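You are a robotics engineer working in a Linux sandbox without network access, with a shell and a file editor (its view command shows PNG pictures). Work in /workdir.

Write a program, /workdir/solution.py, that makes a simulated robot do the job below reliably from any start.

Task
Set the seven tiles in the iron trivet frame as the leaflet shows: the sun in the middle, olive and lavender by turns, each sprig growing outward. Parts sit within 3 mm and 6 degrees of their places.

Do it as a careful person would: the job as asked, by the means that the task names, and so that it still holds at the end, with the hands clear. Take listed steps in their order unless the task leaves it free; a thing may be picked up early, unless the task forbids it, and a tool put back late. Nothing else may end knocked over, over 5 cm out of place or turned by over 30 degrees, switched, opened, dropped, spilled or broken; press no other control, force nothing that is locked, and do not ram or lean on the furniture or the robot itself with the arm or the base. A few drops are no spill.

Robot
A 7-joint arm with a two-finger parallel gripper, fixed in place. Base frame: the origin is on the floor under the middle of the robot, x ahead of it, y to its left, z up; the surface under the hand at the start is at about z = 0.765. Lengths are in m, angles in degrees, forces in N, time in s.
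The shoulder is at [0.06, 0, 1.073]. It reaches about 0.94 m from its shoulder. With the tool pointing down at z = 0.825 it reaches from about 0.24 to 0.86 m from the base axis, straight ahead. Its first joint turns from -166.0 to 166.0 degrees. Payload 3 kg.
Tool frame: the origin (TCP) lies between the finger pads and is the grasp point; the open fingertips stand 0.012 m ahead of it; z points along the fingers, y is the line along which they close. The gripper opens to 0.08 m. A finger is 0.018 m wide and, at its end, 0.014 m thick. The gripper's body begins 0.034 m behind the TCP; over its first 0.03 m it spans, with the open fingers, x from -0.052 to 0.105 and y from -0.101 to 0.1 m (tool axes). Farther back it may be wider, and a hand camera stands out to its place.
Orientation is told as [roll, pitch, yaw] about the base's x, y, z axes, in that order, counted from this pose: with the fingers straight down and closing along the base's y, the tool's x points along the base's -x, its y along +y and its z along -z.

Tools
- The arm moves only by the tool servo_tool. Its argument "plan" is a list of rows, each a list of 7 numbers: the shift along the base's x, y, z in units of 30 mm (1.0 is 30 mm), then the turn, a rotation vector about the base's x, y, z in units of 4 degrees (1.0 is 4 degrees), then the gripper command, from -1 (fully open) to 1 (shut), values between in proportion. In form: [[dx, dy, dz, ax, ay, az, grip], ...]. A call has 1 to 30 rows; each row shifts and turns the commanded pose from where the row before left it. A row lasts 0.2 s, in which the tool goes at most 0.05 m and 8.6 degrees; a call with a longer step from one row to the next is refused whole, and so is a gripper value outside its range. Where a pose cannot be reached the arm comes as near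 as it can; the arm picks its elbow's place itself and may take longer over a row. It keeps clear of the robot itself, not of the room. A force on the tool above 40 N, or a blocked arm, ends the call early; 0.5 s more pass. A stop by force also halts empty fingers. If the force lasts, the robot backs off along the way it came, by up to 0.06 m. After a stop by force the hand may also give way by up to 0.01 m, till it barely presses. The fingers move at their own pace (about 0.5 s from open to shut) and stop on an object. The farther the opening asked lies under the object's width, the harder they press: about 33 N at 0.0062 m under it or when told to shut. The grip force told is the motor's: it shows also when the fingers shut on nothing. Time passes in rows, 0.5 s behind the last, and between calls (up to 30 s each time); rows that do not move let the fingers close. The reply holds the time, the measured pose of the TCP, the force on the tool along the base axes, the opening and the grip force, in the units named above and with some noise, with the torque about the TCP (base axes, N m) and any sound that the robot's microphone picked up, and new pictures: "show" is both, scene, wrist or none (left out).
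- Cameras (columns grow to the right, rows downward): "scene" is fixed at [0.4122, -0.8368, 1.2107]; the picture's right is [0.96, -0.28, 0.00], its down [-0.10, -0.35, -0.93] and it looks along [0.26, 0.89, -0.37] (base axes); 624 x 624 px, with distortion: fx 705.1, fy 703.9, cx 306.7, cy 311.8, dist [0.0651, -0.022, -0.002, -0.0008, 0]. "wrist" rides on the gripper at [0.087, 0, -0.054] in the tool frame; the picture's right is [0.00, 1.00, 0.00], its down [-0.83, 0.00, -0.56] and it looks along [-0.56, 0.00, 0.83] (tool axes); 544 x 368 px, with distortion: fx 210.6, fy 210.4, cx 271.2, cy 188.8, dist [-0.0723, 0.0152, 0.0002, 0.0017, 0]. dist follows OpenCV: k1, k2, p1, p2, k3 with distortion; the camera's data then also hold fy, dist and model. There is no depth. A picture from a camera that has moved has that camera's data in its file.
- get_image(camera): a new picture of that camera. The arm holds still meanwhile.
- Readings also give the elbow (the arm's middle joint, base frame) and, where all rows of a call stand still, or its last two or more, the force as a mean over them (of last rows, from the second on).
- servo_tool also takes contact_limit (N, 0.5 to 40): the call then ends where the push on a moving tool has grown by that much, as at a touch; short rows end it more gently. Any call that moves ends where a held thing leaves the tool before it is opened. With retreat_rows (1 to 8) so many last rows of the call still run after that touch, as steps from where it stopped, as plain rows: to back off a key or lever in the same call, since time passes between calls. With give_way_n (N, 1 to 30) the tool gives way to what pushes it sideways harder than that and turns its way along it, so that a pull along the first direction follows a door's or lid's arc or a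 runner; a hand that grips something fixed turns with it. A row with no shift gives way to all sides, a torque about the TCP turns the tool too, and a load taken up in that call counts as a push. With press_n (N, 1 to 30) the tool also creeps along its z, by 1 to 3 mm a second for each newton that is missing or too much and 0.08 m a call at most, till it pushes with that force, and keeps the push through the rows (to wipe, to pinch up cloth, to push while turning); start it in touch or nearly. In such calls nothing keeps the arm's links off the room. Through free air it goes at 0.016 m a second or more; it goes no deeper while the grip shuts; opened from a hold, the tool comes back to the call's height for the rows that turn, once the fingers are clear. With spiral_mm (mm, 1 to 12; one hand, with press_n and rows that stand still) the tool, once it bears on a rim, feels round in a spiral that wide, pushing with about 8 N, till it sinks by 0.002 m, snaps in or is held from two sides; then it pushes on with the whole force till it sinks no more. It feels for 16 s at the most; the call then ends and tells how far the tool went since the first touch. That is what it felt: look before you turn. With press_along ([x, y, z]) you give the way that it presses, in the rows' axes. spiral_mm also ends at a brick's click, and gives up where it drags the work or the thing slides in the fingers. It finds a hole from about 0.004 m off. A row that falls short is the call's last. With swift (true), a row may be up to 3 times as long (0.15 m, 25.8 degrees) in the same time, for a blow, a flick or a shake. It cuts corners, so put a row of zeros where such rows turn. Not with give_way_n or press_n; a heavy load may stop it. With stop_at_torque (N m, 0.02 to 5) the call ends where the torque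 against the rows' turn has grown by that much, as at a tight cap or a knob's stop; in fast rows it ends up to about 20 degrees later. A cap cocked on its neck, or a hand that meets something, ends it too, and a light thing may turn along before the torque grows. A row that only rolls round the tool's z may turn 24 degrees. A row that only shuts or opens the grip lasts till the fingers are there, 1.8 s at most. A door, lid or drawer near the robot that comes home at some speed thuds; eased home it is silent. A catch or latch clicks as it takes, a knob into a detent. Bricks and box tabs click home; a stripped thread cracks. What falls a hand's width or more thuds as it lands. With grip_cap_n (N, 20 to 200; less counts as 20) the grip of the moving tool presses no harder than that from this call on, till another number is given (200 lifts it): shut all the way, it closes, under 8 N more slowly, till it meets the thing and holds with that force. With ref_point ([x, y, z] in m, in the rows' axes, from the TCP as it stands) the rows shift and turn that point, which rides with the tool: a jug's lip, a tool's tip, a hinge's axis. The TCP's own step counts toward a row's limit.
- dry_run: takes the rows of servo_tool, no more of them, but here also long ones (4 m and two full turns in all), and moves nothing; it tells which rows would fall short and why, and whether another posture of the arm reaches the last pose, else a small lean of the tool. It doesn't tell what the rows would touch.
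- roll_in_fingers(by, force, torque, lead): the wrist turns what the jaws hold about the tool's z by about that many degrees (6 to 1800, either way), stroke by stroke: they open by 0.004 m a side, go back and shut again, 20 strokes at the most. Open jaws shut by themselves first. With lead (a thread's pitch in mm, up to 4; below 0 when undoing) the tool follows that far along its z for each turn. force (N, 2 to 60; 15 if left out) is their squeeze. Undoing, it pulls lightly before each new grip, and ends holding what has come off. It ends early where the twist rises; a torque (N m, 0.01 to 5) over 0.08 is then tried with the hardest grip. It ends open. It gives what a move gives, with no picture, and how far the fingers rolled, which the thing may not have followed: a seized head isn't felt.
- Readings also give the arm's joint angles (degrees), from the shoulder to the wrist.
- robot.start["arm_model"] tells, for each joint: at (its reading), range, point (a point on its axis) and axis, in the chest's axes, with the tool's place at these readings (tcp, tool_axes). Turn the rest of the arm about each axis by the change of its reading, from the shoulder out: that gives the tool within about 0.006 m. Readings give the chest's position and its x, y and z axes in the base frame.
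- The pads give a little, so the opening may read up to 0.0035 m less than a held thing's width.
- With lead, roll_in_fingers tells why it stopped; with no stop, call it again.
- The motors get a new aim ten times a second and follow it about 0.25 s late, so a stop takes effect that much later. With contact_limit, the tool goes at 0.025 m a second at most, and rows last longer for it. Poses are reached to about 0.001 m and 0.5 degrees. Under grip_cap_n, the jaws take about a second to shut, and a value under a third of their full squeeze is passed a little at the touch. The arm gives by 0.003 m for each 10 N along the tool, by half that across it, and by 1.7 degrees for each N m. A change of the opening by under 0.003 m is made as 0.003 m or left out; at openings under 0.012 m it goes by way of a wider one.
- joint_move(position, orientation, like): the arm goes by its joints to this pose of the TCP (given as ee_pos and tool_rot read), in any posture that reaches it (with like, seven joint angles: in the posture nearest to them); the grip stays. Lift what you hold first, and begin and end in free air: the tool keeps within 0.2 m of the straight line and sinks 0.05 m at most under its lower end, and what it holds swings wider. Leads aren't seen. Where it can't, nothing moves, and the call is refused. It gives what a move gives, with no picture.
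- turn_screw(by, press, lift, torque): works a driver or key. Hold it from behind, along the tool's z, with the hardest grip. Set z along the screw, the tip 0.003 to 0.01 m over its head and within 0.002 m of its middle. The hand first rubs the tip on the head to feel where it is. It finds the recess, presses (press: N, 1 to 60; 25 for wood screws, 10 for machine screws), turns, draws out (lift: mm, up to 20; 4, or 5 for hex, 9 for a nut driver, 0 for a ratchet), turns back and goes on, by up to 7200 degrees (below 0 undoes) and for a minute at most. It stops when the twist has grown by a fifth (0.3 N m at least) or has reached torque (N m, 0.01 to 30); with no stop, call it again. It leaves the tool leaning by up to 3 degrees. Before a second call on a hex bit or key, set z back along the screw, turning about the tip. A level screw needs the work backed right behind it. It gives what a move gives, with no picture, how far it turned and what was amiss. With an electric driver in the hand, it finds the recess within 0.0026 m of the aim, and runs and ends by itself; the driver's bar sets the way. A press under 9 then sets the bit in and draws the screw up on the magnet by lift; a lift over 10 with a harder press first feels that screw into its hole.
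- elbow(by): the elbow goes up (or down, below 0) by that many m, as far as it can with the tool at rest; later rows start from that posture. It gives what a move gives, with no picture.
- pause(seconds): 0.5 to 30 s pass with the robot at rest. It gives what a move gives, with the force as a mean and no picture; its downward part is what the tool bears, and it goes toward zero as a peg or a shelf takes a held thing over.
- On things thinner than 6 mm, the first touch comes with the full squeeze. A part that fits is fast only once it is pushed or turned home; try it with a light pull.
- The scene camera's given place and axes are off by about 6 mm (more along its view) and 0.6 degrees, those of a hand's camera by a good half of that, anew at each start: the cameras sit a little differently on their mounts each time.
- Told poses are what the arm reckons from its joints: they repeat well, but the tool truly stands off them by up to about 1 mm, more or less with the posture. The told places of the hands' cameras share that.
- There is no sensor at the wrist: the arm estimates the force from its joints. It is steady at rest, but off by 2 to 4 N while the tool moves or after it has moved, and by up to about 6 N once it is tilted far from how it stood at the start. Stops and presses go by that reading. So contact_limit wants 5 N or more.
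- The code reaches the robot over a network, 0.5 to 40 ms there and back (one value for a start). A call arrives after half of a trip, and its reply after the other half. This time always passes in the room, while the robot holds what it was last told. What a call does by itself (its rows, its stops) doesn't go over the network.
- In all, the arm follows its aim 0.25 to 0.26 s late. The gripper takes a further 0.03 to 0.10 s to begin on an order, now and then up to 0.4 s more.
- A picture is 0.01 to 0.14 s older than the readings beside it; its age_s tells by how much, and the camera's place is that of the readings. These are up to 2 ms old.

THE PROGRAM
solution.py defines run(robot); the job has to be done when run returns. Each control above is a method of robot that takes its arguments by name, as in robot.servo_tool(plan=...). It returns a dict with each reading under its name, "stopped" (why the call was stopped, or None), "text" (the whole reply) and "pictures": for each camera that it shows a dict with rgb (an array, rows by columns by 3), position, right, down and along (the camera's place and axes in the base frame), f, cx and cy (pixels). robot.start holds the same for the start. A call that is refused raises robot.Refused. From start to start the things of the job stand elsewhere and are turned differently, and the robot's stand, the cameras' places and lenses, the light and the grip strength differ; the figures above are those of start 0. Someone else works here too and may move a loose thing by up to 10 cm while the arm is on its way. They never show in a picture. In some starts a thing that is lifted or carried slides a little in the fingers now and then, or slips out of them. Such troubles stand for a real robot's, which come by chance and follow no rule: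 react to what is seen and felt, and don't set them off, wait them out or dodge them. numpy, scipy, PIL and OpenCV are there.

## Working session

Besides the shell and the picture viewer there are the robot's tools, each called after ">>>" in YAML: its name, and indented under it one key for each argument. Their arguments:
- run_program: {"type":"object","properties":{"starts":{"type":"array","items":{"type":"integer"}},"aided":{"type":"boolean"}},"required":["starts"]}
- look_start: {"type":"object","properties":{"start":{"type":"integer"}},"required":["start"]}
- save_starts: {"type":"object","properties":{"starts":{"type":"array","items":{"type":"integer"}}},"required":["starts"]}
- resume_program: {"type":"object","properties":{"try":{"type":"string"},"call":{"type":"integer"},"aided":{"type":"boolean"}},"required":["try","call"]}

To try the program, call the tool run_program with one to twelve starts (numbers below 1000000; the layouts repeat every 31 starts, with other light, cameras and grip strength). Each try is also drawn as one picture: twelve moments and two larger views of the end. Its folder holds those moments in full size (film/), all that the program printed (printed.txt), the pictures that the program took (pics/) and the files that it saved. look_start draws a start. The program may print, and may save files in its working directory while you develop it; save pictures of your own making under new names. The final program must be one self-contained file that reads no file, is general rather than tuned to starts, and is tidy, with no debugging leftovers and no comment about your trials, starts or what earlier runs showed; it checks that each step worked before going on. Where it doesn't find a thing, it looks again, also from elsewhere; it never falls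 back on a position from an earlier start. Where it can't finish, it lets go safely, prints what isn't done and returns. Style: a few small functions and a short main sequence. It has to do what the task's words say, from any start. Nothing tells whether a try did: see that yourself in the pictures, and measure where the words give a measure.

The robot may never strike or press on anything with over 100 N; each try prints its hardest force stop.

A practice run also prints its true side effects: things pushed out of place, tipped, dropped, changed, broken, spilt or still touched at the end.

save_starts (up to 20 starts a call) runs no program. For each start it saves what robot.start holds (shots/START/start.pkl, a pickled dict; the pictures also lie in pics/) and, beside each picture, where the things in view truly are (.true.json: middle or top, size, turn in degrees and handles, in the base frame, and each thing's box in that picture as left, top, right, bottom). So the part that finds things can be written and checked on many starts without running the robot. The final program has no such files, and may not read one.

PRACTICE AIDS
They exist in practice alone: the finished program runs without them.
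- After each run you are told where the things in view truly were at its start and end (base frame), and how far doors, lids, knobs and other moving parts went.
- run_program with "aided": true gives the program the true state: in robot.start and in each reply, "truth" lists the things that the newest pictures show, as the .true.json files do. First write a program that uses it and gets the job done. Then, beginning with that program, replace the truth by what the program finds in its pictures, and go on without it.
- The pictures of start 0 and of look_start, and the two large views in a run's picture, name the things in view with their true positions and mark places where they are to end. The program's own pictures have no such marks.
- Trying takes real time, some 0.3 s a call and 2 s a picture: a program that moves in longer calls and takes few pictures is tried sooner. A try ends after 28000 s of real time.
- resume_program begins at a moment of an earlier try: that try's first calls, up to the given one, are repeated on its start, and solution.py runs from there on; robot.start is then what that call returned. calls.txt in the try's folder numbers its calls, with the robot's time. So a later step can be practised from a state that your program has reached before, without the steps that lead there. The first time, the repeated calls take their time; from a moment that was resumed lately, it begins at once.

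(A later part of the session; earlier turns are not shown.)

```bash
cd /workdir; grep -v '^$' runs/007_start0/printed.txt | grep -v -E ' move | jaws | look #|^      [a-z]' | sed 's/np.float64//g; s/array//g' | cut -c1-200; grep -v '^$' runs/007_start0/printed.txt | grep -A32 'GRIP 6' | cut -c1-170
```

```text
PREP None [621.8 -41.8 778.6   0.    0.   -1.1] [ 0.8  0.7 -3.3  0.   0.3 -0.4] ((0.9504950495049505), [196, 210, 191, 202])
REFIND True [621.4 -42.  778.6   0.    0.   -1.1] 0.85 ((1.0), [210])
SURVEY sun [621.4 -42.  778.6   0.    0.   -1.1] spot 0.85 
GRIP 0 (([ 638.3, -212.5,  786.5,   -0.8,   -1.3,  -51.3]), ([ 0.,  0.,  4.,  0.,  0., 30.]))
trying again: the tile slipped from the fingers
REFIND True [621.3 -41.9 778.6   0.    0.   -1.1] 0.70 ((0.9897435897435898), [195])
SURVEY sun [621.3 -41.9 778.6   0.    0.   -1.1] spot 0.70 
GRIP 0 (([ 637.5, -210.1,  790. ,   -0.7,    0.8,    8.9]), ([ 0.,  0.,  4.,  0.,  0., 30.]))
AIM 0 [621.3 -41.9 778.6   0.    0.   -1.1] ((0.9897435897435898), [195])
trying again: the tile slipped from the fingers
REFIND True [621.4 -42.  778.6   0.    0.   -1.1] 0.81 ((1.0), [210])
SURVEY sun [621.4 -42.  778.6   0.    0.   -1.1] spot 0.81 
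GRIP 0 (([ 644.8, -162. ,  795.2,    6.4,   -0.3,    2.3]), ([ 0.,  0.,  4.,  0.,  0., 30.]))
HOLD [ -0.1  -0.1  -4.   -0.2  -0.2 -29.9] [92.6 69.5] truth sun d=[1.5 0.3 0.5] dyaw 0.3 tilt 1
AIM 0 [621.7 -41.8 778.6   0.    0.   -1. ] ((0.8666666666666667), [30])
HOLD [ -0.3  -0.1  -7.8   1.   -1.3 -29.7] [93.4 69.7] truth sun d=[1.6 0.1 0.3] dyaw 0.1 tilt 2
SITS 0 True (([-0.1,  0.1, -0.4,  0.3,  0.7,  0. ]), ([97.6, 95. ]), 'truth sun d=[1.6 0.3 1.2] dyaw 0.0 tilt 0')
set tile 1 of 7 (sun)
REFIND True [621.5 -41.6 778.6   0.    0.   -1.1] 0.85 ((0.9939393939393939), [165])
SURVEY olive [621.5 -41.6 778.6   0.    0.   -1.1] spot 0.85 
GRIP 1 (([ 781.9, -219.8,  783.9,   -0.5,   -0.8,   24.6]), ([  0.,   0.,   4.,   0.,   0., -30.]))
HOLD [-1.4  0.5 -3.6 -0.2  0.6 30. ] [94.5 64.8] truth oli d=[1.4 1.  1.1] dyaw 0.2 tilt 1
AIM 1 [621.7 -42.1 778.6   0.    0.   -0.9] ((0.9666666666666667), [30])
HOLD [-1.2  0.5 -3.5 -0.2  0.6 30. ] [94.7 63.5] truth oli d=[1.3 1.  1.5] dyaw 0.1 tilt 0
SITS 1 True (([ 0. , -0.2, -0.2, -0.3,  0.5,  0.2]), ([97.3, 90.3]), 'truth oli d=[ 1.2 -0.2  1.4] dyaw 0.3 tilt 0')
set tile 2 of 7 (olive)
REFIND True [621.5 -41.8 778.6   0.    0.   -1.2] 0.83 ((1.0), [140])
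SURVEY lavender [621.5 -41.8 778.6   0.    0.   -1.2] spot 0.83 
GRIP 2 (([ 566.4, -261. ,  790.7,   -0.1,    1. ,  -71.3]), ([ 0.,  0.,  4.,  0.,  0., 30.]))
HOLD [ -0.9  -0.6  -4.6  -0.2   0.9 -30.2] [95.7 76.4] truth lav d=[ 1.9 -0.2  1.3] dyaw 0.4 tilt 0
AIM 2 [621.5 -41.7 778.6   0.    0.   -1.3] ((1.0), [30])
HOLD [ -0.7  -0.7  -4.7  -0.1   0.8 -30.1] [95.5 79.6] truth lav d=[1.4 0.3 1.1] dyaw 0.6 tilt 1
SITS 2 True (([ 0.1,  0.2, -0.1,  0. ,  1.1, -0. ]), ([96.9, 83.8]), 'truth lav d=[1.7 0.1 1.5] dyaw 0.7 tilt 0')
set tile 3 of 7 (lavender)
REFIND True [621.5 -41.8 778.6   0.    0.   -1.1] 0.82 ((0.9914529914529915), [117])
SURVEY olive [621.5 -41.8 778.6   0.    0.   -1.1] spot 0.82 
GRIP 3 (([ 708.3, -270.8,  785.8,   -0.5,    0.7,  113.8]), ([   0.,    0.,    4.,    0.,    0., -150.]))
HOLD [ -0.5   0.8  -3.9  -0.2  -0.6 150.2] [95.  68.7] truth oli d=[2.  0.5 1.7] dyaw 0.0 tilt 0
AIM 3 [622.2 -41.6 778.6   0.    0.   -1. ] ((0.9666666666666667), [30])
HOLD [ -0.5   0.3  -3.8  -0.2  -0.6 150.3] [94.4 71. ] truth oli d=[1.7 0.1 1.1] dyaw -0.0 tilt 1
SITS 3 True (([-0.2, -0.3, -0.4, -0.3, -1. , -0.1]), ([97.3, 89.1]), 'truth oli d=[2.1 0.  1.2] dyaw -0.1 tilt 0')
set tile 4 of 7 (olive)
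REFIND True [621.8 -41.8 778.6   0.    0.   -1.3] 0.83 ((1.0), [86])
SURVEY lavender [621.8 -41.8 778.6   0.    0.   -1.3] spot 0.83 
GRIP 4 (([674.9, 172.7, 788.6,  -1.1,  -0. , 125.3]), ([   0.,    0.,    4.,    0.,    0., -150.]))
HOLD [ -0.6  -0.2  -4.4  -0.3  -0.3 150.1] [93.8 73. ] truth lav d=[ 1.1 -0.6  1.3] dyaw -0.1 tilt 0
AIM 4 [621.9 -41.4 778.6   0.    0.   -0.7] ((0.7666666666666667), [30])
HOLD [ -0.6  -0.2  -4.5  -0.3  -0.4 150.1] [94.  74.8] truth lav d=[ 1.9 -0.1  1.2] dyaw 0.5 tilt 0
SITS 4 True (([-0.4,  0.1, -0.4, -0.2, -1.1, -0.1]), ([97.1, 90. ]), 'truth lav d=[1.8 0.1 1.2] dyaw 0.2 tilt 0')
set tile 5 of 7 (lavender)
REFIND True [621.5 -41.6 778.6   0.    0.   -1.2] 0.83 ((1.0), [55])
SURVEY olive [621.5 -41.6 778.6   0.    0.   -1.2] spot 0.83 
GRIP 5 (([583.7, 136.5, 788.3,   0.6,   0.2,  49. ]), ([ 0.,  0.,  4.,  0.,  0., 30.]))
HOLD [  0.   0.  -4.   0.   0. -30.] [41.7 42.8] truth oli d=[ 0.8 -0.6  1.3] dyaw -0.1 tilt 0
AIM 5 [621.6 -42.  778.6   0.    0.   -1.2] ((1.0), [30])
HOLD [  0.   0.  -4.   0.   0. -30.] [40.3 44.1] truth oli d=[ 1.2 -0.7  1.1] dyaw -0.1 tilt 1
SITS 5 True (([-0.1,  0.5, -0.7,  0.5,  0.6, -0.3]), ([97.2, 94.2]), 'truth oli d=[ 1.8 -0.8  0.9] dyaw 0.5 tilt 0')
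set tile 6 of 7 (olive)
REFIND True [621.4 -41.5 778.6   0.    0.   -1. ] 0.84 ((1.0), [20])
SURVEY lavender [621.4 -41.5 778.6   0.    0.   -1. ] spot 0.84 
GRIP 6 (([768.8, 152.3, 789.8,  -0.5,   0.6, 107.9]), ([ 0.,  0.,  9.,  0.,  0., 30.]))
trying again: the tile slipped from the fingers
REFIND False [621.4 -41.5 778.6   0.    0.   -1. ] 0.38 ((1.0), [20])
SURVEY lavender [621.4 -41.5 778.6   0.    0.   -1. ] spot 0.38 
GRIP 6 (([766.8, 154.6, 788.2,  -1.4,  -0.6, 108.6]), ([  0.,   0.,   9.,   0.,   0., -30.]))
HOLD [ 0.  0. -9.  0.  0. 30.] [35.8 29.5] truth lav d=[ 1.5 -0.   1. ] dyaw 0.3 tilt 0
AIM 6 [621.4 -41.9 778.6   0.    0.   -1.1] ((1.0), [30])
HOLD [ 0.  0. -9.  0.  0. 30.] [37.9 32.6] truth lav d=[0.8 0.5 1.8] dyaw -0.2 tilt 0
SITS 6 True (([ 0.7,  0.6, -0.1, -0.3,  1.1, -0. ]), ([97.2, 88.5]), 'truth lav d=[1.6 0.1 1.5] dyaw -0.1 tilt 0')
set tile 7 of 7 (lavender)
REFIND True [621.4 -41.9 778.6   0.    0.   -1.1] 0.81 ((1.0), [30])
SITS 0 True (([ 0.3,  0.2, -0.1, -0.1,  0.9, -0. ]), ([97.3, 92.7]), 'truth sun d=[1.6 0.4 1.5] dyaw -0.1 tilt 0')
SITS 1 True (([ 0.6,  0. , -0.1, -0. ,  0.1,  0.4]), ([95.7, 81.7]), 'truth oli d=[1.5 0.1 1.5] dyaw 0.3 tilt 0')
SITS 2 True (([ 0.3, -0. , -0.1, -0.3,  0.6, -0.6]), ([97.5, 82. ]), 'truth lav d=[1.7 0.  1.5] dyaw 0.3 tilt 0')
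SITS 3 True (([-0.1, -1.3, -0.6, -0.6,  0.2, -0.3]), ([95.7, 64.5]), 'truth oli d=[2.2 0.4 1. ] dyaw -0.4 tilt 0')
SITS 4 True (([-1. , -0.4, -0.2, -0.1, -2. ,  0.2]), ([97.1, 84.5]), 'truth lav d=[1.9 0.5 1.4] dyaw 0.1 tilt 0')
SITS 5 True (([-0.7,  1. , -0.8,  0.7,  0.4, -0.3]), ([97.7, 82.3]), 'truth oli d=[ 2.5 -0.4  0.8] dyaw 0.7 tilt 0')
SITS 6 True (([ 0.7,  0.9, -0.1,  0.4,  0.6,  0.4]), ([97.6, 83.9]), 'truth lav d=[1.8 0.2 1.5] dyaw 0.3 tilt 0')
all seven tiles are set
GRIP 6 (array([768.8, 152.3, 789.8,  -0.5,   0.6, 107.9]), array([ 0.,  0.,  9.,  0.,  0., 30.]))
   343.6 move [768.7 152.3 853.8] wt 126 err [ 0.3  0.6 -0.6]  False gap 0.0801 [-0.2, -0.3, 0.9]  
   344.3 look #50
   345.5 jaws 0.064 0.064 0.0
   346.6 move [768.5 151.4 819.7] wt 126 err [-0.5  0.1 -1.1]  False gap 0.064 [-0.5, 2.1, 0.6]  
   348.3 move [768.5 151.4 799.7] wt 126 err [-0.2  0.3  0.5] feel False gap 0.064 [-1.2, 3.5, 2.7]  
   349.1 look #51
   350.3 move [768.2 151.6 799.2] wt 126 err [ 0.2  0.1 -0. ]  False gap 0.064 [-1.6, 1.9, 2.5]  
   351.7 jaws 0.0 0.0491 33.1
   352.9 move [768.4 151.6 831.3] wt 126 err [-0.3 -0.2 -0.1]  RAISED gap 0.0 [-2.4, 2.8, 1.7] stopped in row 4: the held thing left the tool; the commanded pose is now t
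trying again: the tile slipped from the fingers
   354.0 move [768.1 151.4 855. ] wt 126 err [0.1 0.  0.1]  False gap 0.0 [-2.3, 0.7, 1.4]  
   355.1 jaws 0.08 0.0801 0.1
   359.6 move [765.2 150.8 989. ] wt 0 err [-0.8  0.9 -1.2]  False gap 0.0801 [-0.8, 3.3, 0.9]  
   360.3 look #52
REFIND False [621.4 -41.5 778.6   0.    0.   -1. ] 0.38 (np.float64(1.0), [20])
SURVEY lavender [621.4 -41.5 778.6   0.    0.   -1. ] spot 0.38 
      lavender [766.8 154.6 788.2  -1.4  -0.6 108.6] truth lav d=[ 2.8  0.6 -0.8] dyaw 0.6 tilt 0
GRIP 6 (array([766.8, 154.6, 788.2,  -1.4,  -0.6, 108.6]), array([  0.,   0.,   9.,   0.,   0., -30.]))
   366.1 move [766.6 154.4 852.2] wt 66 err [-0.3  0.4 -0.1]  False gap 0.0801 [-1.4, 3.6, 1.4]  
   366.8 look #53
   368.0 jaws 0.064 0.064 0.1
   369.1 move [766.1 154.4 819.5] wt 66 err [ 0.3 -0.   0.2]  False gap 0.064 [-1.6, 1.9, 3.2]  
   371.1 move [766.1 154.4 799.5] wt 66 err [-0.5 -0.3 -0.6] feel False gap 0.064 [-1.0, -0.1, 2.2]  
   371.8 look #54
   373.0 move [766.  154.4 799.6] wt 66 err [-0.2  0.6 -0.5]  False gap 0.064 [-0.6, 1.8, 1.5]  
   373.9 move [766.  154.4 799.6] wt 66 err [-0.4 -0.4  0.5]  False gap 0.064 [-2.1, 2.3, 0.7]  
   375.4 jaws 0.0 0.0491 32.6
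   376.7 move [766.1 154.4 831.9] wt 66 err [0.  0.1 0.3]  False gap 0.0491 [-2.2, 1.5, 0.9]  
   382.4 move [ 647.1 -139.1  835.6] wt -78 err [-0.7  0.9 -1.6]  False gap 0.0491 [-1.0, 1.6, 1.7]  
   383.1 look #55
HOLD [ 0.  0. -9.  0.  0. 30.] [35.8 29.5] truth lav d=[ 1.5 -0.   1. ] dyaw 0.3 tilt 0
AIM 6 [621.4 -41.9 778.6   0.    0.   -1.1] (np.float64(1.0), [30])
   384.6 move [647.7 -89.6 835.6] wt -82 err [-0.5  1.1  0.2]  False gap 0.0491 [-0.1, 2.0, -0.6]  
   386.7 move [647.7 -89.6 810.1] wt -82 err [-0.  -0.1 -0.4] feel False gap 0.0491 [-3.2, 2.3, 1.4]  
   387.4 look #56
HOLD [ 0.  0. -9.  0.  0. 30.] [37.9 32.6] truth lav d=[0.8 0.5 1.8] dyaw -0.2 tilt 0
   388.6 move [647.7 -89.6 810.1] wt -82 err [ 0.1 -0.  -0.3]  False gap 0.0491 [-3.2, 2.3, 1.4]  
   390.7 move [647.7 -89.6 800.6] wt -82 err [-0.1 -0.3  6. ] feel True gap 0.0491 [-0.9, 3.2, 3.7] stopped in row 8: the force on the tool changed by as much as was aske
   391.9 jaws 0.056 0.0561 0.1
   393.4 move [647.6 -89.9 851.7] wt -83 err [-0.9 -0.1 -0.6]  False gap 0.0561 [-1.8, 3.8, 1.4]  
   394.4 jaws 0.08 0.0801 0.1
   395.5 move [ 646.7 -139.1  844.6] wt -78 err [-0.   0.1  0.1]  False gap 0.0801 [-2.0, 1.6, -1.4]  
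   396.2 look #57
SITS 6 True (array([ 0.7,  0.6, -0.1, -0.3,  1.1, -0. ]), array([97.2, 88.5]), 'truth lav d=[1.6 0.1 1.5] dyaw -0.1 tilt 0')
set tile 7 of 7 (lavender)
   399.8 move [618.4 -41.7 978.6] wt 0 err [-0.2  0.4 -0.1]  False gap 0.0801 [-2.9, 0.6, -0.4]  
   400.5 look #58
REFIND True [621.4 -41.9 778.6   0.    0.   -1.1] 0.81 (np.float64(1.0), [30])
   402.4 move [663.8 -45.  848.6] wt 0 err [0.  0.1 0.2]  False gap 0.0801 [-2.2, 1.9, 0.2]  
   403.2 look #59
```

View /workdir/runs/007_start0/film.png

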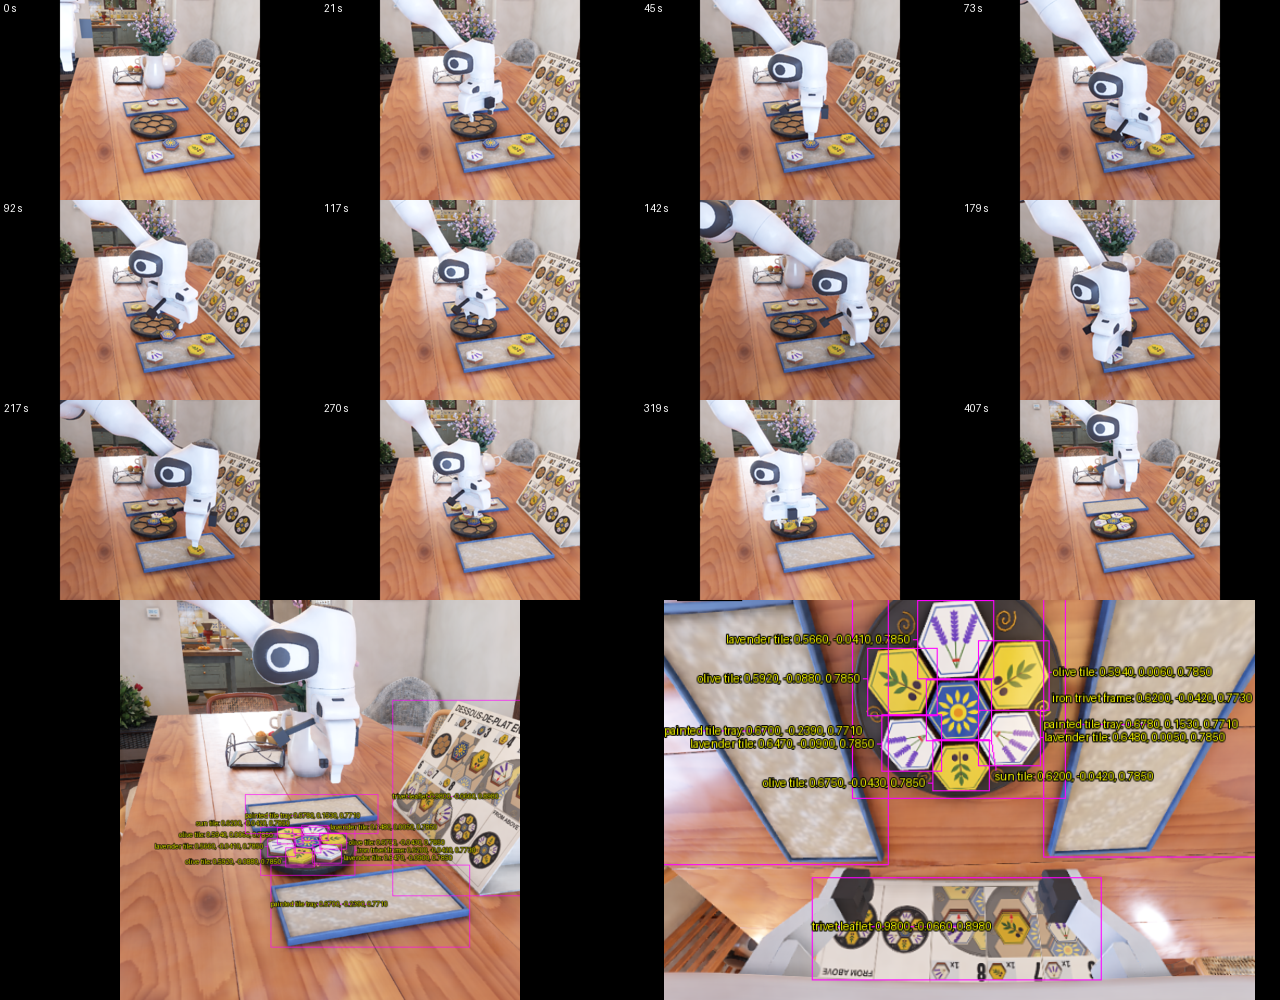

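```bash
cd /workdir/dev; cat p1_vision.py
```

```text
"""Set the seven tiles in the trivet frame, in the leaflet's order.

Poses are 4x4 matrices in the base frame (m, degrees), all with z up:
  hand:  origin at the TCP, x away from the camera, jaws closing along y;
  tile:  origin in the middle of its face, x the way its sprig grows;
  frame: origin on the floor of the middle cell, x toward the first olive.
"""
from collections import namedtuple
from functools import lru_cache

import cv2
import numpy as np
from numpy.linalg import inv, norm
from scipy.ndimage import gaussian_filter1d
from scipy.optimize import least_squares
from scipy.spatial.transform import Rotation

TABLE_Z = 0.765
TILE_HALF, TILE_THICK = 0.025, 0.016
FRAME_RADIUS, FLOOR_HEIGHT, WALL_HEIGHT = 0.096, 0.012, 0.0045
CELL_PITCH, CELL_HALF = 0.0545, 0.02575
LEAFLET = ["sun"] + ["olive", "lavender"] * 3  # the middle, then anticlockwise from the far cell

SHOULDER = np.array([0.06, 0.0, 1.073])
TIP, FINGER_HALF, FINGER_THICK = 0.012, 0.009, 0.014
WIDE, AJAR, EASED = 0.08, 0.064, 0.056  # jaw openings: to look, to go round a tile, to let go
DEEP, SHALLOW = 0.008, 0.003  # how far the fingertips reach below a tile's face
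CARRY = 0.032
WORK_AREA = (-0.32, 0.25), (-0.42, 0.42)  # about the frame; farther back stands the leaflet

Tile = namedtuple("Tile", "kind pose")


# ---------------------------------------------------------------- geometry

def pose(x=0.0, y=0.0, z=0.0, yaw=0.0, pitch=0.0, roll=0.0):
    out = np.eye(4)
    out[:3, :3] = Rotation.from_euler("xyz", [roll, pitch, yaw], degrees=True).as_matrix()
    out[:3, 3] = x, y, z
    return out


def nudge(six):
    """The pose of a shift and a rotation vector (radians)."""
    out = pose(*six[:3])
    out[:3, :3] = Rotation.from_rotvec(six[3:]).as_matrix()
    return out


def apply(p, points):
    return np.asarray(points) @ p[:3, :3].T + p[:3, 3]


def yaw_of(p):
    return np.degrees(np.arctan2(p[1, 0], p[0, 0]))


def tilt_of(p):
    return np.degrees(np.arccos(min(p[2, 2], 1.0)))


def wrap(angle, period=360.0):
    return (angle + period / 2) % period - period / 2


def apart(a, b):
    """Level distance between two poses."""
    return norm(a[:2, 3] - b[:2, 3])


def fan(angles):
    """Level unit vectors."""
    a = np.radians(angles)
    return np.stack([np.cos(a), np.sin(a), 0 * a], -1)


def grid(xs, ys):
    x, y = np.meshgrid(xs, ys)
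    return np.stack([x, y, 0 * x], -1)


FLATS = fan(np.arange(0, 360, 60))
CORNERS = fan(np.arange(30, 360, 60)) * TILE_HALF / np.cos(np.pi / 6)
CELLS = [pose()] + [pose(yaw=60 * k) @ pose(CELL_PITCH) for k in range(6)]


def hex_radius(points):
    return (points @ FLATS.T).max(-1)


def seat_of(frame, cell):
    """The pose of a tile that sits in this cell."""
    return frame @ CELLS[cell] @ pose(z=TILE_THICK)


def hidden(eye, points, solid, normals, offsets):
    """Which points lie, seen from eye, behind the convex solid (normals . x <= offsets)."""
    start = apply(inv(solid), eye) @ normals.T - offsets
    rate = apply(inv(solid), points) @ normals.T - offsets - start
    t = -start / np.where(abs(rate) < 1e-12, 1e-12, rate)
    return np.where(rate < 0, t, 0).max(-1) < np.where(rate >= 0, t, 1).min(-1).clip(max=1)


# ------------------------------------------------------------------ vision

class View:
    """One picture, with the camera's pose and what the hand hides of it."""

    def __init__(self, reading, camera, mount=np.eye(4)):
        shot = reading["pictures"][camera]
        self.rgb = shot["rgb"].astype(np.float32)
        self.focal = np.array([shot["f"], shot.get("fy", shot["f"])])
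        self.centre = np.array([shot["cx"], shot["cy"]])
        self.dist = shot.get("dist", np.zeros(5))
        self.told = pose(*shot["position"])
        self.told[:3, :3] = np.column_stack([shot["right"], shot["down"], shot["along"]])
        self.camera = self.told @ mount
        self.hand, self.gap = hand_pose(reading), reading["finger_gap"]

    @property
    def eye(self):
        return self.camera[:3, 3]

    def project(self, points):
        q = apply(inv(self.camera), points)
        x, y = np.moveaxis(q[..., :2] / np.maximum(q[..., 2:], 0.3 * norm(q, axis=-1)[..., None]), -1, 0)
        k1, k2, p1, p2, k3 = self.dist
        r = x * x + y * y
        bulge = 1 + r * (k1 + r * (k2 + r * k3))
        u = x * bulge + 2 * p1 * x * y + p2 * (r + 2 * x * x)
        v = y * bulge + 2 * p2 * x * y + p1 * (r + 2 * y * y)
        return (np.stack([u, v], -1) * self.focal + self.centre).astype(np.float32)

    def sample(self, points):
        """The colours at a two-dimensional array of points."""
        return cv2.remap(self.rgb, self.project(points), None, cv2.INTER_CUBIC, borderValue=(128, 128, 128))

    def sees(self, points, tiles=()):
        """Which points are in the picture, and behind neither the hand nor these tiles."""
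        pixels = self.project(points)
        seen = ((pixels > 3) & (pixels < np.array(self.rgb.shape[1::-1]) - 4)).all(-1)
        box = np.vstack([np.eye(3), -np.eye(3)])
        solids = [(self.hand @ pose(z=0.08), box, [0.028, 0.1, 0.048] * 2)]
        for side in (-1, 1):
            finger = self.hand @ pose(0, side * (self.gap / 2 + 0.011), 0.012)
            solids.append((finger, box, [0.012, 0.011, 0.026] * 2))
        prism = np.vstack([FLATS, box[[2, 5]]])
        solids += [(t.pose, prism, [TILE_HALF + 0.0015] * 6 + [0.001, TILE_THICK]) for t in tiles]
        for solid in solids:
            seen &= ~hidden(self.eye, points, *solid)
        return seen

    def pixel_size(self, point):
        return norm(point - self.eye) / self.focal[0]


def hand_pose(reading):
    return pose(*reading["ee_pos"], *reading["tool_rot"][::-1])


def leaf(foot, tip, width, power=1.0):
    """Outline of a leaf, petal or (power 0.5) oval; power 0 gives a bar."""
    foot, tip = np.array(foot, float), np.array(tip, float)
    t = np.cos(np.linspace(0, np.pi, 25))[:, None]
    spine = (foot + tip + t * (tip - foot)) / 2
    side = (1 - t * t) ** power * (tip - foot)[::-1] * [1, -1] / norm(tip - foot) * width / 2
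    return np.vstack([spine + side, (spine - side)[::-1]])


def motif(kind):
    """The glaze's colour and the painted shapes (mm) of a tile's face."""
    def border(colour, glaze, width):
        hexagon = CORNERS[:, :2] / TILE_HALF
        return [(colour, hexagon * (22.3 + width / 2)), (glaze, hexagon * (22.3 - width / 2))]

    if kind == "sun":
        glaze, yellow = (55, 90, 175), (250, 225, 65)
        shapes = border((250, 240, 185), glaze, 1.2)
        shapes += [(yellow, leaf(8.2 * d, 19.4 * d, 4.2)) for d in fan(np.arange(0, 360, 30))[:, :2]]
        shapes += [(yellow, leaf((-7.5, 0), (7.5, 0), 15, 0.5)), ((245, 155, 35), leaf((-4, 0), (4, 0), 8, 0.5))]
    elif kind == "olive":
        glaze, green = (240, 205, 55), (65, 105, 35)
        shapes = border(green, glaze, 0.85) + [(green, leaf((7, 0), (20.1, 0), 4.5))]
        for s in (-1, 1):
            shapes += [(green, leaf((2, 0), (12.9, 7.5 * s), 4.6)), (green, leaf((-5.6, 0), (2.8, 10 * s), 4.6)),
                       ((50, 35, 45), leaf((-16.3, 5.2 * s), (-8.8, 5.2 * s), 6.2, 0.5))]
        shapes += [((95, 60, 25), leaf((-18.7, 0), (8, 0), 1.1, 0))]
    else:
        glaze, root = (245, 245, 240), np.array([-18.6, 0])
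        shapes = border((65, 85, 160), glaze, 0.85)
        for d in fan(np.array([-24, 0, 24]))[:, :2]:
            shapes += [((95, 135, 65), leaf(root, root + 20 * d, 0.9, 0)),
                       ((110, 65, 190), leaf(root + 18.6 * d, root + 38.3 * d, 5.0, 0.12))]
        shapes += [((225, 60, 50), leaf((-12.8, -2.9), (-12.8, 2.9), 1.9, 0))]
    return glaze, shapes


FACE_STEP = 0.0005
FACE = grid(*[np.arange(-60, 61) * FACE_STEP] * 2)


@lru_cache(maxsize=None)
def face_picture(kind, blur_mm):
    """A tile's face, drawn at the points of FACE."""
    glaze, shapes = motif(kind)
    canvas = np.full((1201, 1201, 3), glaze, np.uint8)
    for colour, outline in shapes:
        cv2.fillPoly(canvas, [np.int32(np.round(outline * 20 + 600))], colour)
    fine = cv2.blur(canvas, (9, 9))[::10, ::10].astype(np.float32)
    return cv2.GaussianBlur(fine, None, blur_mm / 0.5)


def detail(image, mask, blur_mm):
    """The masked image, blurred, less its local mean: that takes out shadow and sheen."""
    weight = np.float32(mask)[..., None].repeat(3, -1)
    fine, mean = (cv2.GaussianBlur(image * weight, None, mm / 0.5) / (cv2.GaussianBlur(weight, None, mm / 0.5) + 1e-6)
                  for mm in (blur_mm, 3 + 2 * blur_mm))
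    return fine - mean


def fit_tile(view, tile):
    """Slide, turn and tilt the drawn face onto the picture. None if it does not match."""
    at = tile.pose
    pixel = view.pixel_size(at[:3, 3])
    drawn = face_picture(tile.kind, round(max(0.2, 750 * pixel), 1))
    face = hex_radius(FACE) < TILE_HALF - max(0.001, 1.5 * pixel)
    for blur in [2.5] * 3 + [1.5] * 2 + [0.8] * 2 + [0.3] * 3 * int(pixel < 0.001):
        points = apply(at, FACE)
        mask = face & view.sees(points)
        if mask.sum() < 0.6 * face.sum() or tilt_of(at) > 45:
            return None
        model = detail(drawn, mask, blur)
        seen = detail(view.sample(points), mask, blur)[mask].ravel()
        ray = FACE - apply(inv(at), view.eye)
        dy, dx = np.gradient(drawn, FACE_STEP, axis=(0, 1))
        slope = np.stack([dx, dy, -(dx * ray[..., :1] + dy * ray[..., 1:2]) / ray[..., 2:]], -1)
        motions = np.concatenate([slope, np.cross(FACE[:, :, None], slope)], -1).astype(np.float32)
        free = [0, 1, 5] if blur > 2 else list(range(6))
        terms = [model, detail(cv2.Laplacian(drawn, -1), mask, blur)] + [detail(-motions[..., k], mask, blur) for k in free]
        terms = np.column_stack([t[mask].ravel() for t in terms])
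        gain, _, *step = solution = np.linalg.lstsq(terms, seen, rcond=None)[0]
        if not gain > 0.1:
            return None
        at = at @ nudge(np.eye(6)[:, free] @ step / max(gain, 0.7 * seen.std() / terms[:, 0].std()))
    match = np.corrcoef(terms[:, :2] @ solution[:2], seen)[0, 1]
    fit_tile.last = match, gain
    return Tile(tile.kind, at) if match > 0.7 else None


def best_match(image, template, mask, turns, floor):
    """Per pixel, the best normalised correlation with the turned template, and that turn."""
    def total(layers, kernel):
        return sum(cv2.filter2D(layers[..., c], -1, kernel[..., c]) for c in range(layers.shape[2]))

    weight = np.float32(mask / mask.sum())
    variance = (cv2.filter2D(image ** 2, -1, weight) - cv2.filter2D(image, -1, weight) ** 2).sum(-1)
    middle = (len(mask) - 1) / 2
    scores = []
    for turn in turns:
        turned = cv2.warpAffine(template, cv2.getRotationMatrix2D((middle, middle), -turn, 1), mask.shape,
                                borderMode=cv2.BORDER_REPLICATE)
        turned = turned - turned[mask].mean(0)
        scores.append(total(image, turned * weight[..., None]) / np.sqrt(turned[mask].var(0).sum()))
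    return np.max(scores, 0) / np.sqrt(np.maximum(variance, 0) + floor ** 2), turns[np.argmax(scores, 0)]


def find_tiles(view, centre, xs, ys):
    """All tiles that lie, face up, in a rectangle given in the axes of the pose centre."""
    area = grid(np.arange(*xs, 3 * FACE_STEP), np.arange(*ys, 3 * FACE_STEP))
    image = cv2.GaussianBlur(view.sample(apply(centre, area)), None, 0.7)
    disc = norm(FACE[::3, ::3], axis=-1) < 0.022
    guesses = []
    for kind in dict.fromkeys(LEAFLET):
        turns = np.arange(0, 30 if kind == "sun" else 360, 10)
        score, turn = best_match(image, face_picture(kind, 1.6)[::3, ::3], disc, turns, 8)
        for i, j in np.argwhere((score > 0.6) & (score == cv2.dilate(score, np.ones((15, 15))))):
            guesses += [(score[i, j], Tile(kind, centre @ pose(*area[i, j], turn[i, j] + extra)))
                        for extra in ((0, 30) if kind == "sun" else (0,))]
    tiles = []
    for _, guess in sorted(guesses, key=lambda g: -g[0])[:20]:
        if all(apart(guess.pose, t.pose) > 0.025 for t in tiles):
            tile = fit_tile(view, guess)
            if tile and tilt_of(tile.pose) < 35 and abs(tile.pose[2, 3] - centre[2, 3]) < 0.035:
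                tiles.append(tile)
                find_tiles.log.append((_, *fit_tile.last))
    return tiles
find_tiles.log = []


def spot_frame(view, centre, reach):
    """The frame, roughly, by its dark plate; it is sought within reach of the pose centre."""
    step = 0.002
    span = np.arange(-reach - 0.11, reach + 0.11, step)
    area, patch = grid(span, span), grid(*[np.arange(-54, 55) * step] * 2)
    points = apply(centre @ pose(z=WALL_HEIGHT), area)
    image = cv2.GaussianBlur(view.sample(points), None, 1.0)[..., [0, 0]].clip(0, 170)
    cells = np.min([hex_radius(patch - c[:3, 3]) for c in CELLS], 0) < CELL_HALF
    radius = norm(patch, axis=-1)
    plate = cv2.GaussianBlur(np.float32(cells | (radius > FRAME_RADIUS)), None, 1.0)
    ring = (radius > 0.04) & (radius < 0.108)
    score, turn = best_match(image, np.dstack([plate, plate]), ring, np.arange(-30, 30, 3), 15)
    score[norm(area, axis=-1) > reach] = 0
    best = np.unravel_index(score.argmax(), score.shape)
    spot_frame.last = score[best]
    return centre @ pose(*area[best], turn[best]) if score[best] > 0.5 else None


def cork_edges(view, frame, cells, tiles, reach):
    """Where the cork should end in these cells (points, normals), and the rays on which it does."""
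    along = np.cross([0, 0, 1], FLATS)
    outline = (CELL_HALF * FLATS[:, None] + along[:, None] * np.linspace(-0.01, 0.01, 5)[:, None]).reshape(-1, 3)
    points = np.vstack([outline + CELLS[c][:3, 3] for c in cells])
    normals = np.tile(FLATS.repeat(5, 0), (len(cells), 1))
    points[:, 2] = WALL_HEIGHT * (((points - apply(inv(frame), view.eye)) * normals).sum(1) < 0)
    keep = view.sees(apply(frame, points), tiles) & view.sees(apply(frame, points - 0.002 * normals), tiles)
    points, normals = points[keep], normals[keep]
    if not keep.any():
        return points, normals, points
    offsets = np.arange(-reach, reach, 0.0001)
    lines = points[:, None] + normals[:, None] * offsets[:, None]
    aside = np.cross([0, 0, 1], normals)[:, None]
    red = sum(view.sample(apply(frame, lines + s * aside))[..., 0] for s in np.linspace(-0.002, 0.002, 5))
    steepest = gaussian_filter1d(red, 3, axis=1, order=1, mode="nearest").argmin(1)
    return points, normals, apply(inv(view.camera) @ frame, lines[np.arange(len(lines)), steepest])


def edge_errors(camera, frame, points, normals, rays):
    """How far each found edge lies outside its line, as an angle at the camera."""
    seen_from = inv(frame) @ camera
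    eye, rays = seen_from[:3, 3], rays @ seen_from[:3, :3].T
    hits = eye + rays * (points[:, 2:] - eye[2]) / rays[:, 2:]
    return ((hits - points) * normals).sum(1) / norm(points - eye, axis=1)


def fit_frame(views, frame, cells, tiles=(), calibrate=False):
    """Fit the frame (and the camera's mount) to the edges of empty cells. None if they do not fit."""
    grain = 0.0015
    scale = np.array([0.01, 0.01, 5.0] + [0.003] * 3 + [0.006] * 3)[:9 if calibrate else 3]
    told = [v.camera for v in views]

    def unpack(x):
        x = x * scale
        return frame @ pose(x[0], x[1], 0, x[2]), nudge(x[3:]) if calibrate else np.eye(4)

    def errors(x):
        at, mount = unpack(x)
        return np.concatenate([edge_errors(c @ mount, at, *e) / grain for c, e in zip(told, edges)] + [x])

    x = np.zeros(len(scale))
    for reach in (0.008, 0.004, 0.002, 0.002):
        at, mount = unpack(x)
        for view, camera in zip(views, told):
            view.camera = camera @ mount
        edges = [cork_edges(view, at, cells, tiles, reach) for view in views]
        if min(len(e[0]) for e in edges) < 14:
            return None
        x = least_squares(errors, x, loss="cauchy", f_scale=reach / 0.0015).x
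    at, mount = unpack(x)
    share = min(np.mean(abs(edge_errors(c @ mount, at, *e)) < 3 * grain) for c, e in zip(told, edges))
    fit_frame.last = share, [len(e[0]) for e in edges]
    return (at, mount) if share > 0.7 else None
```

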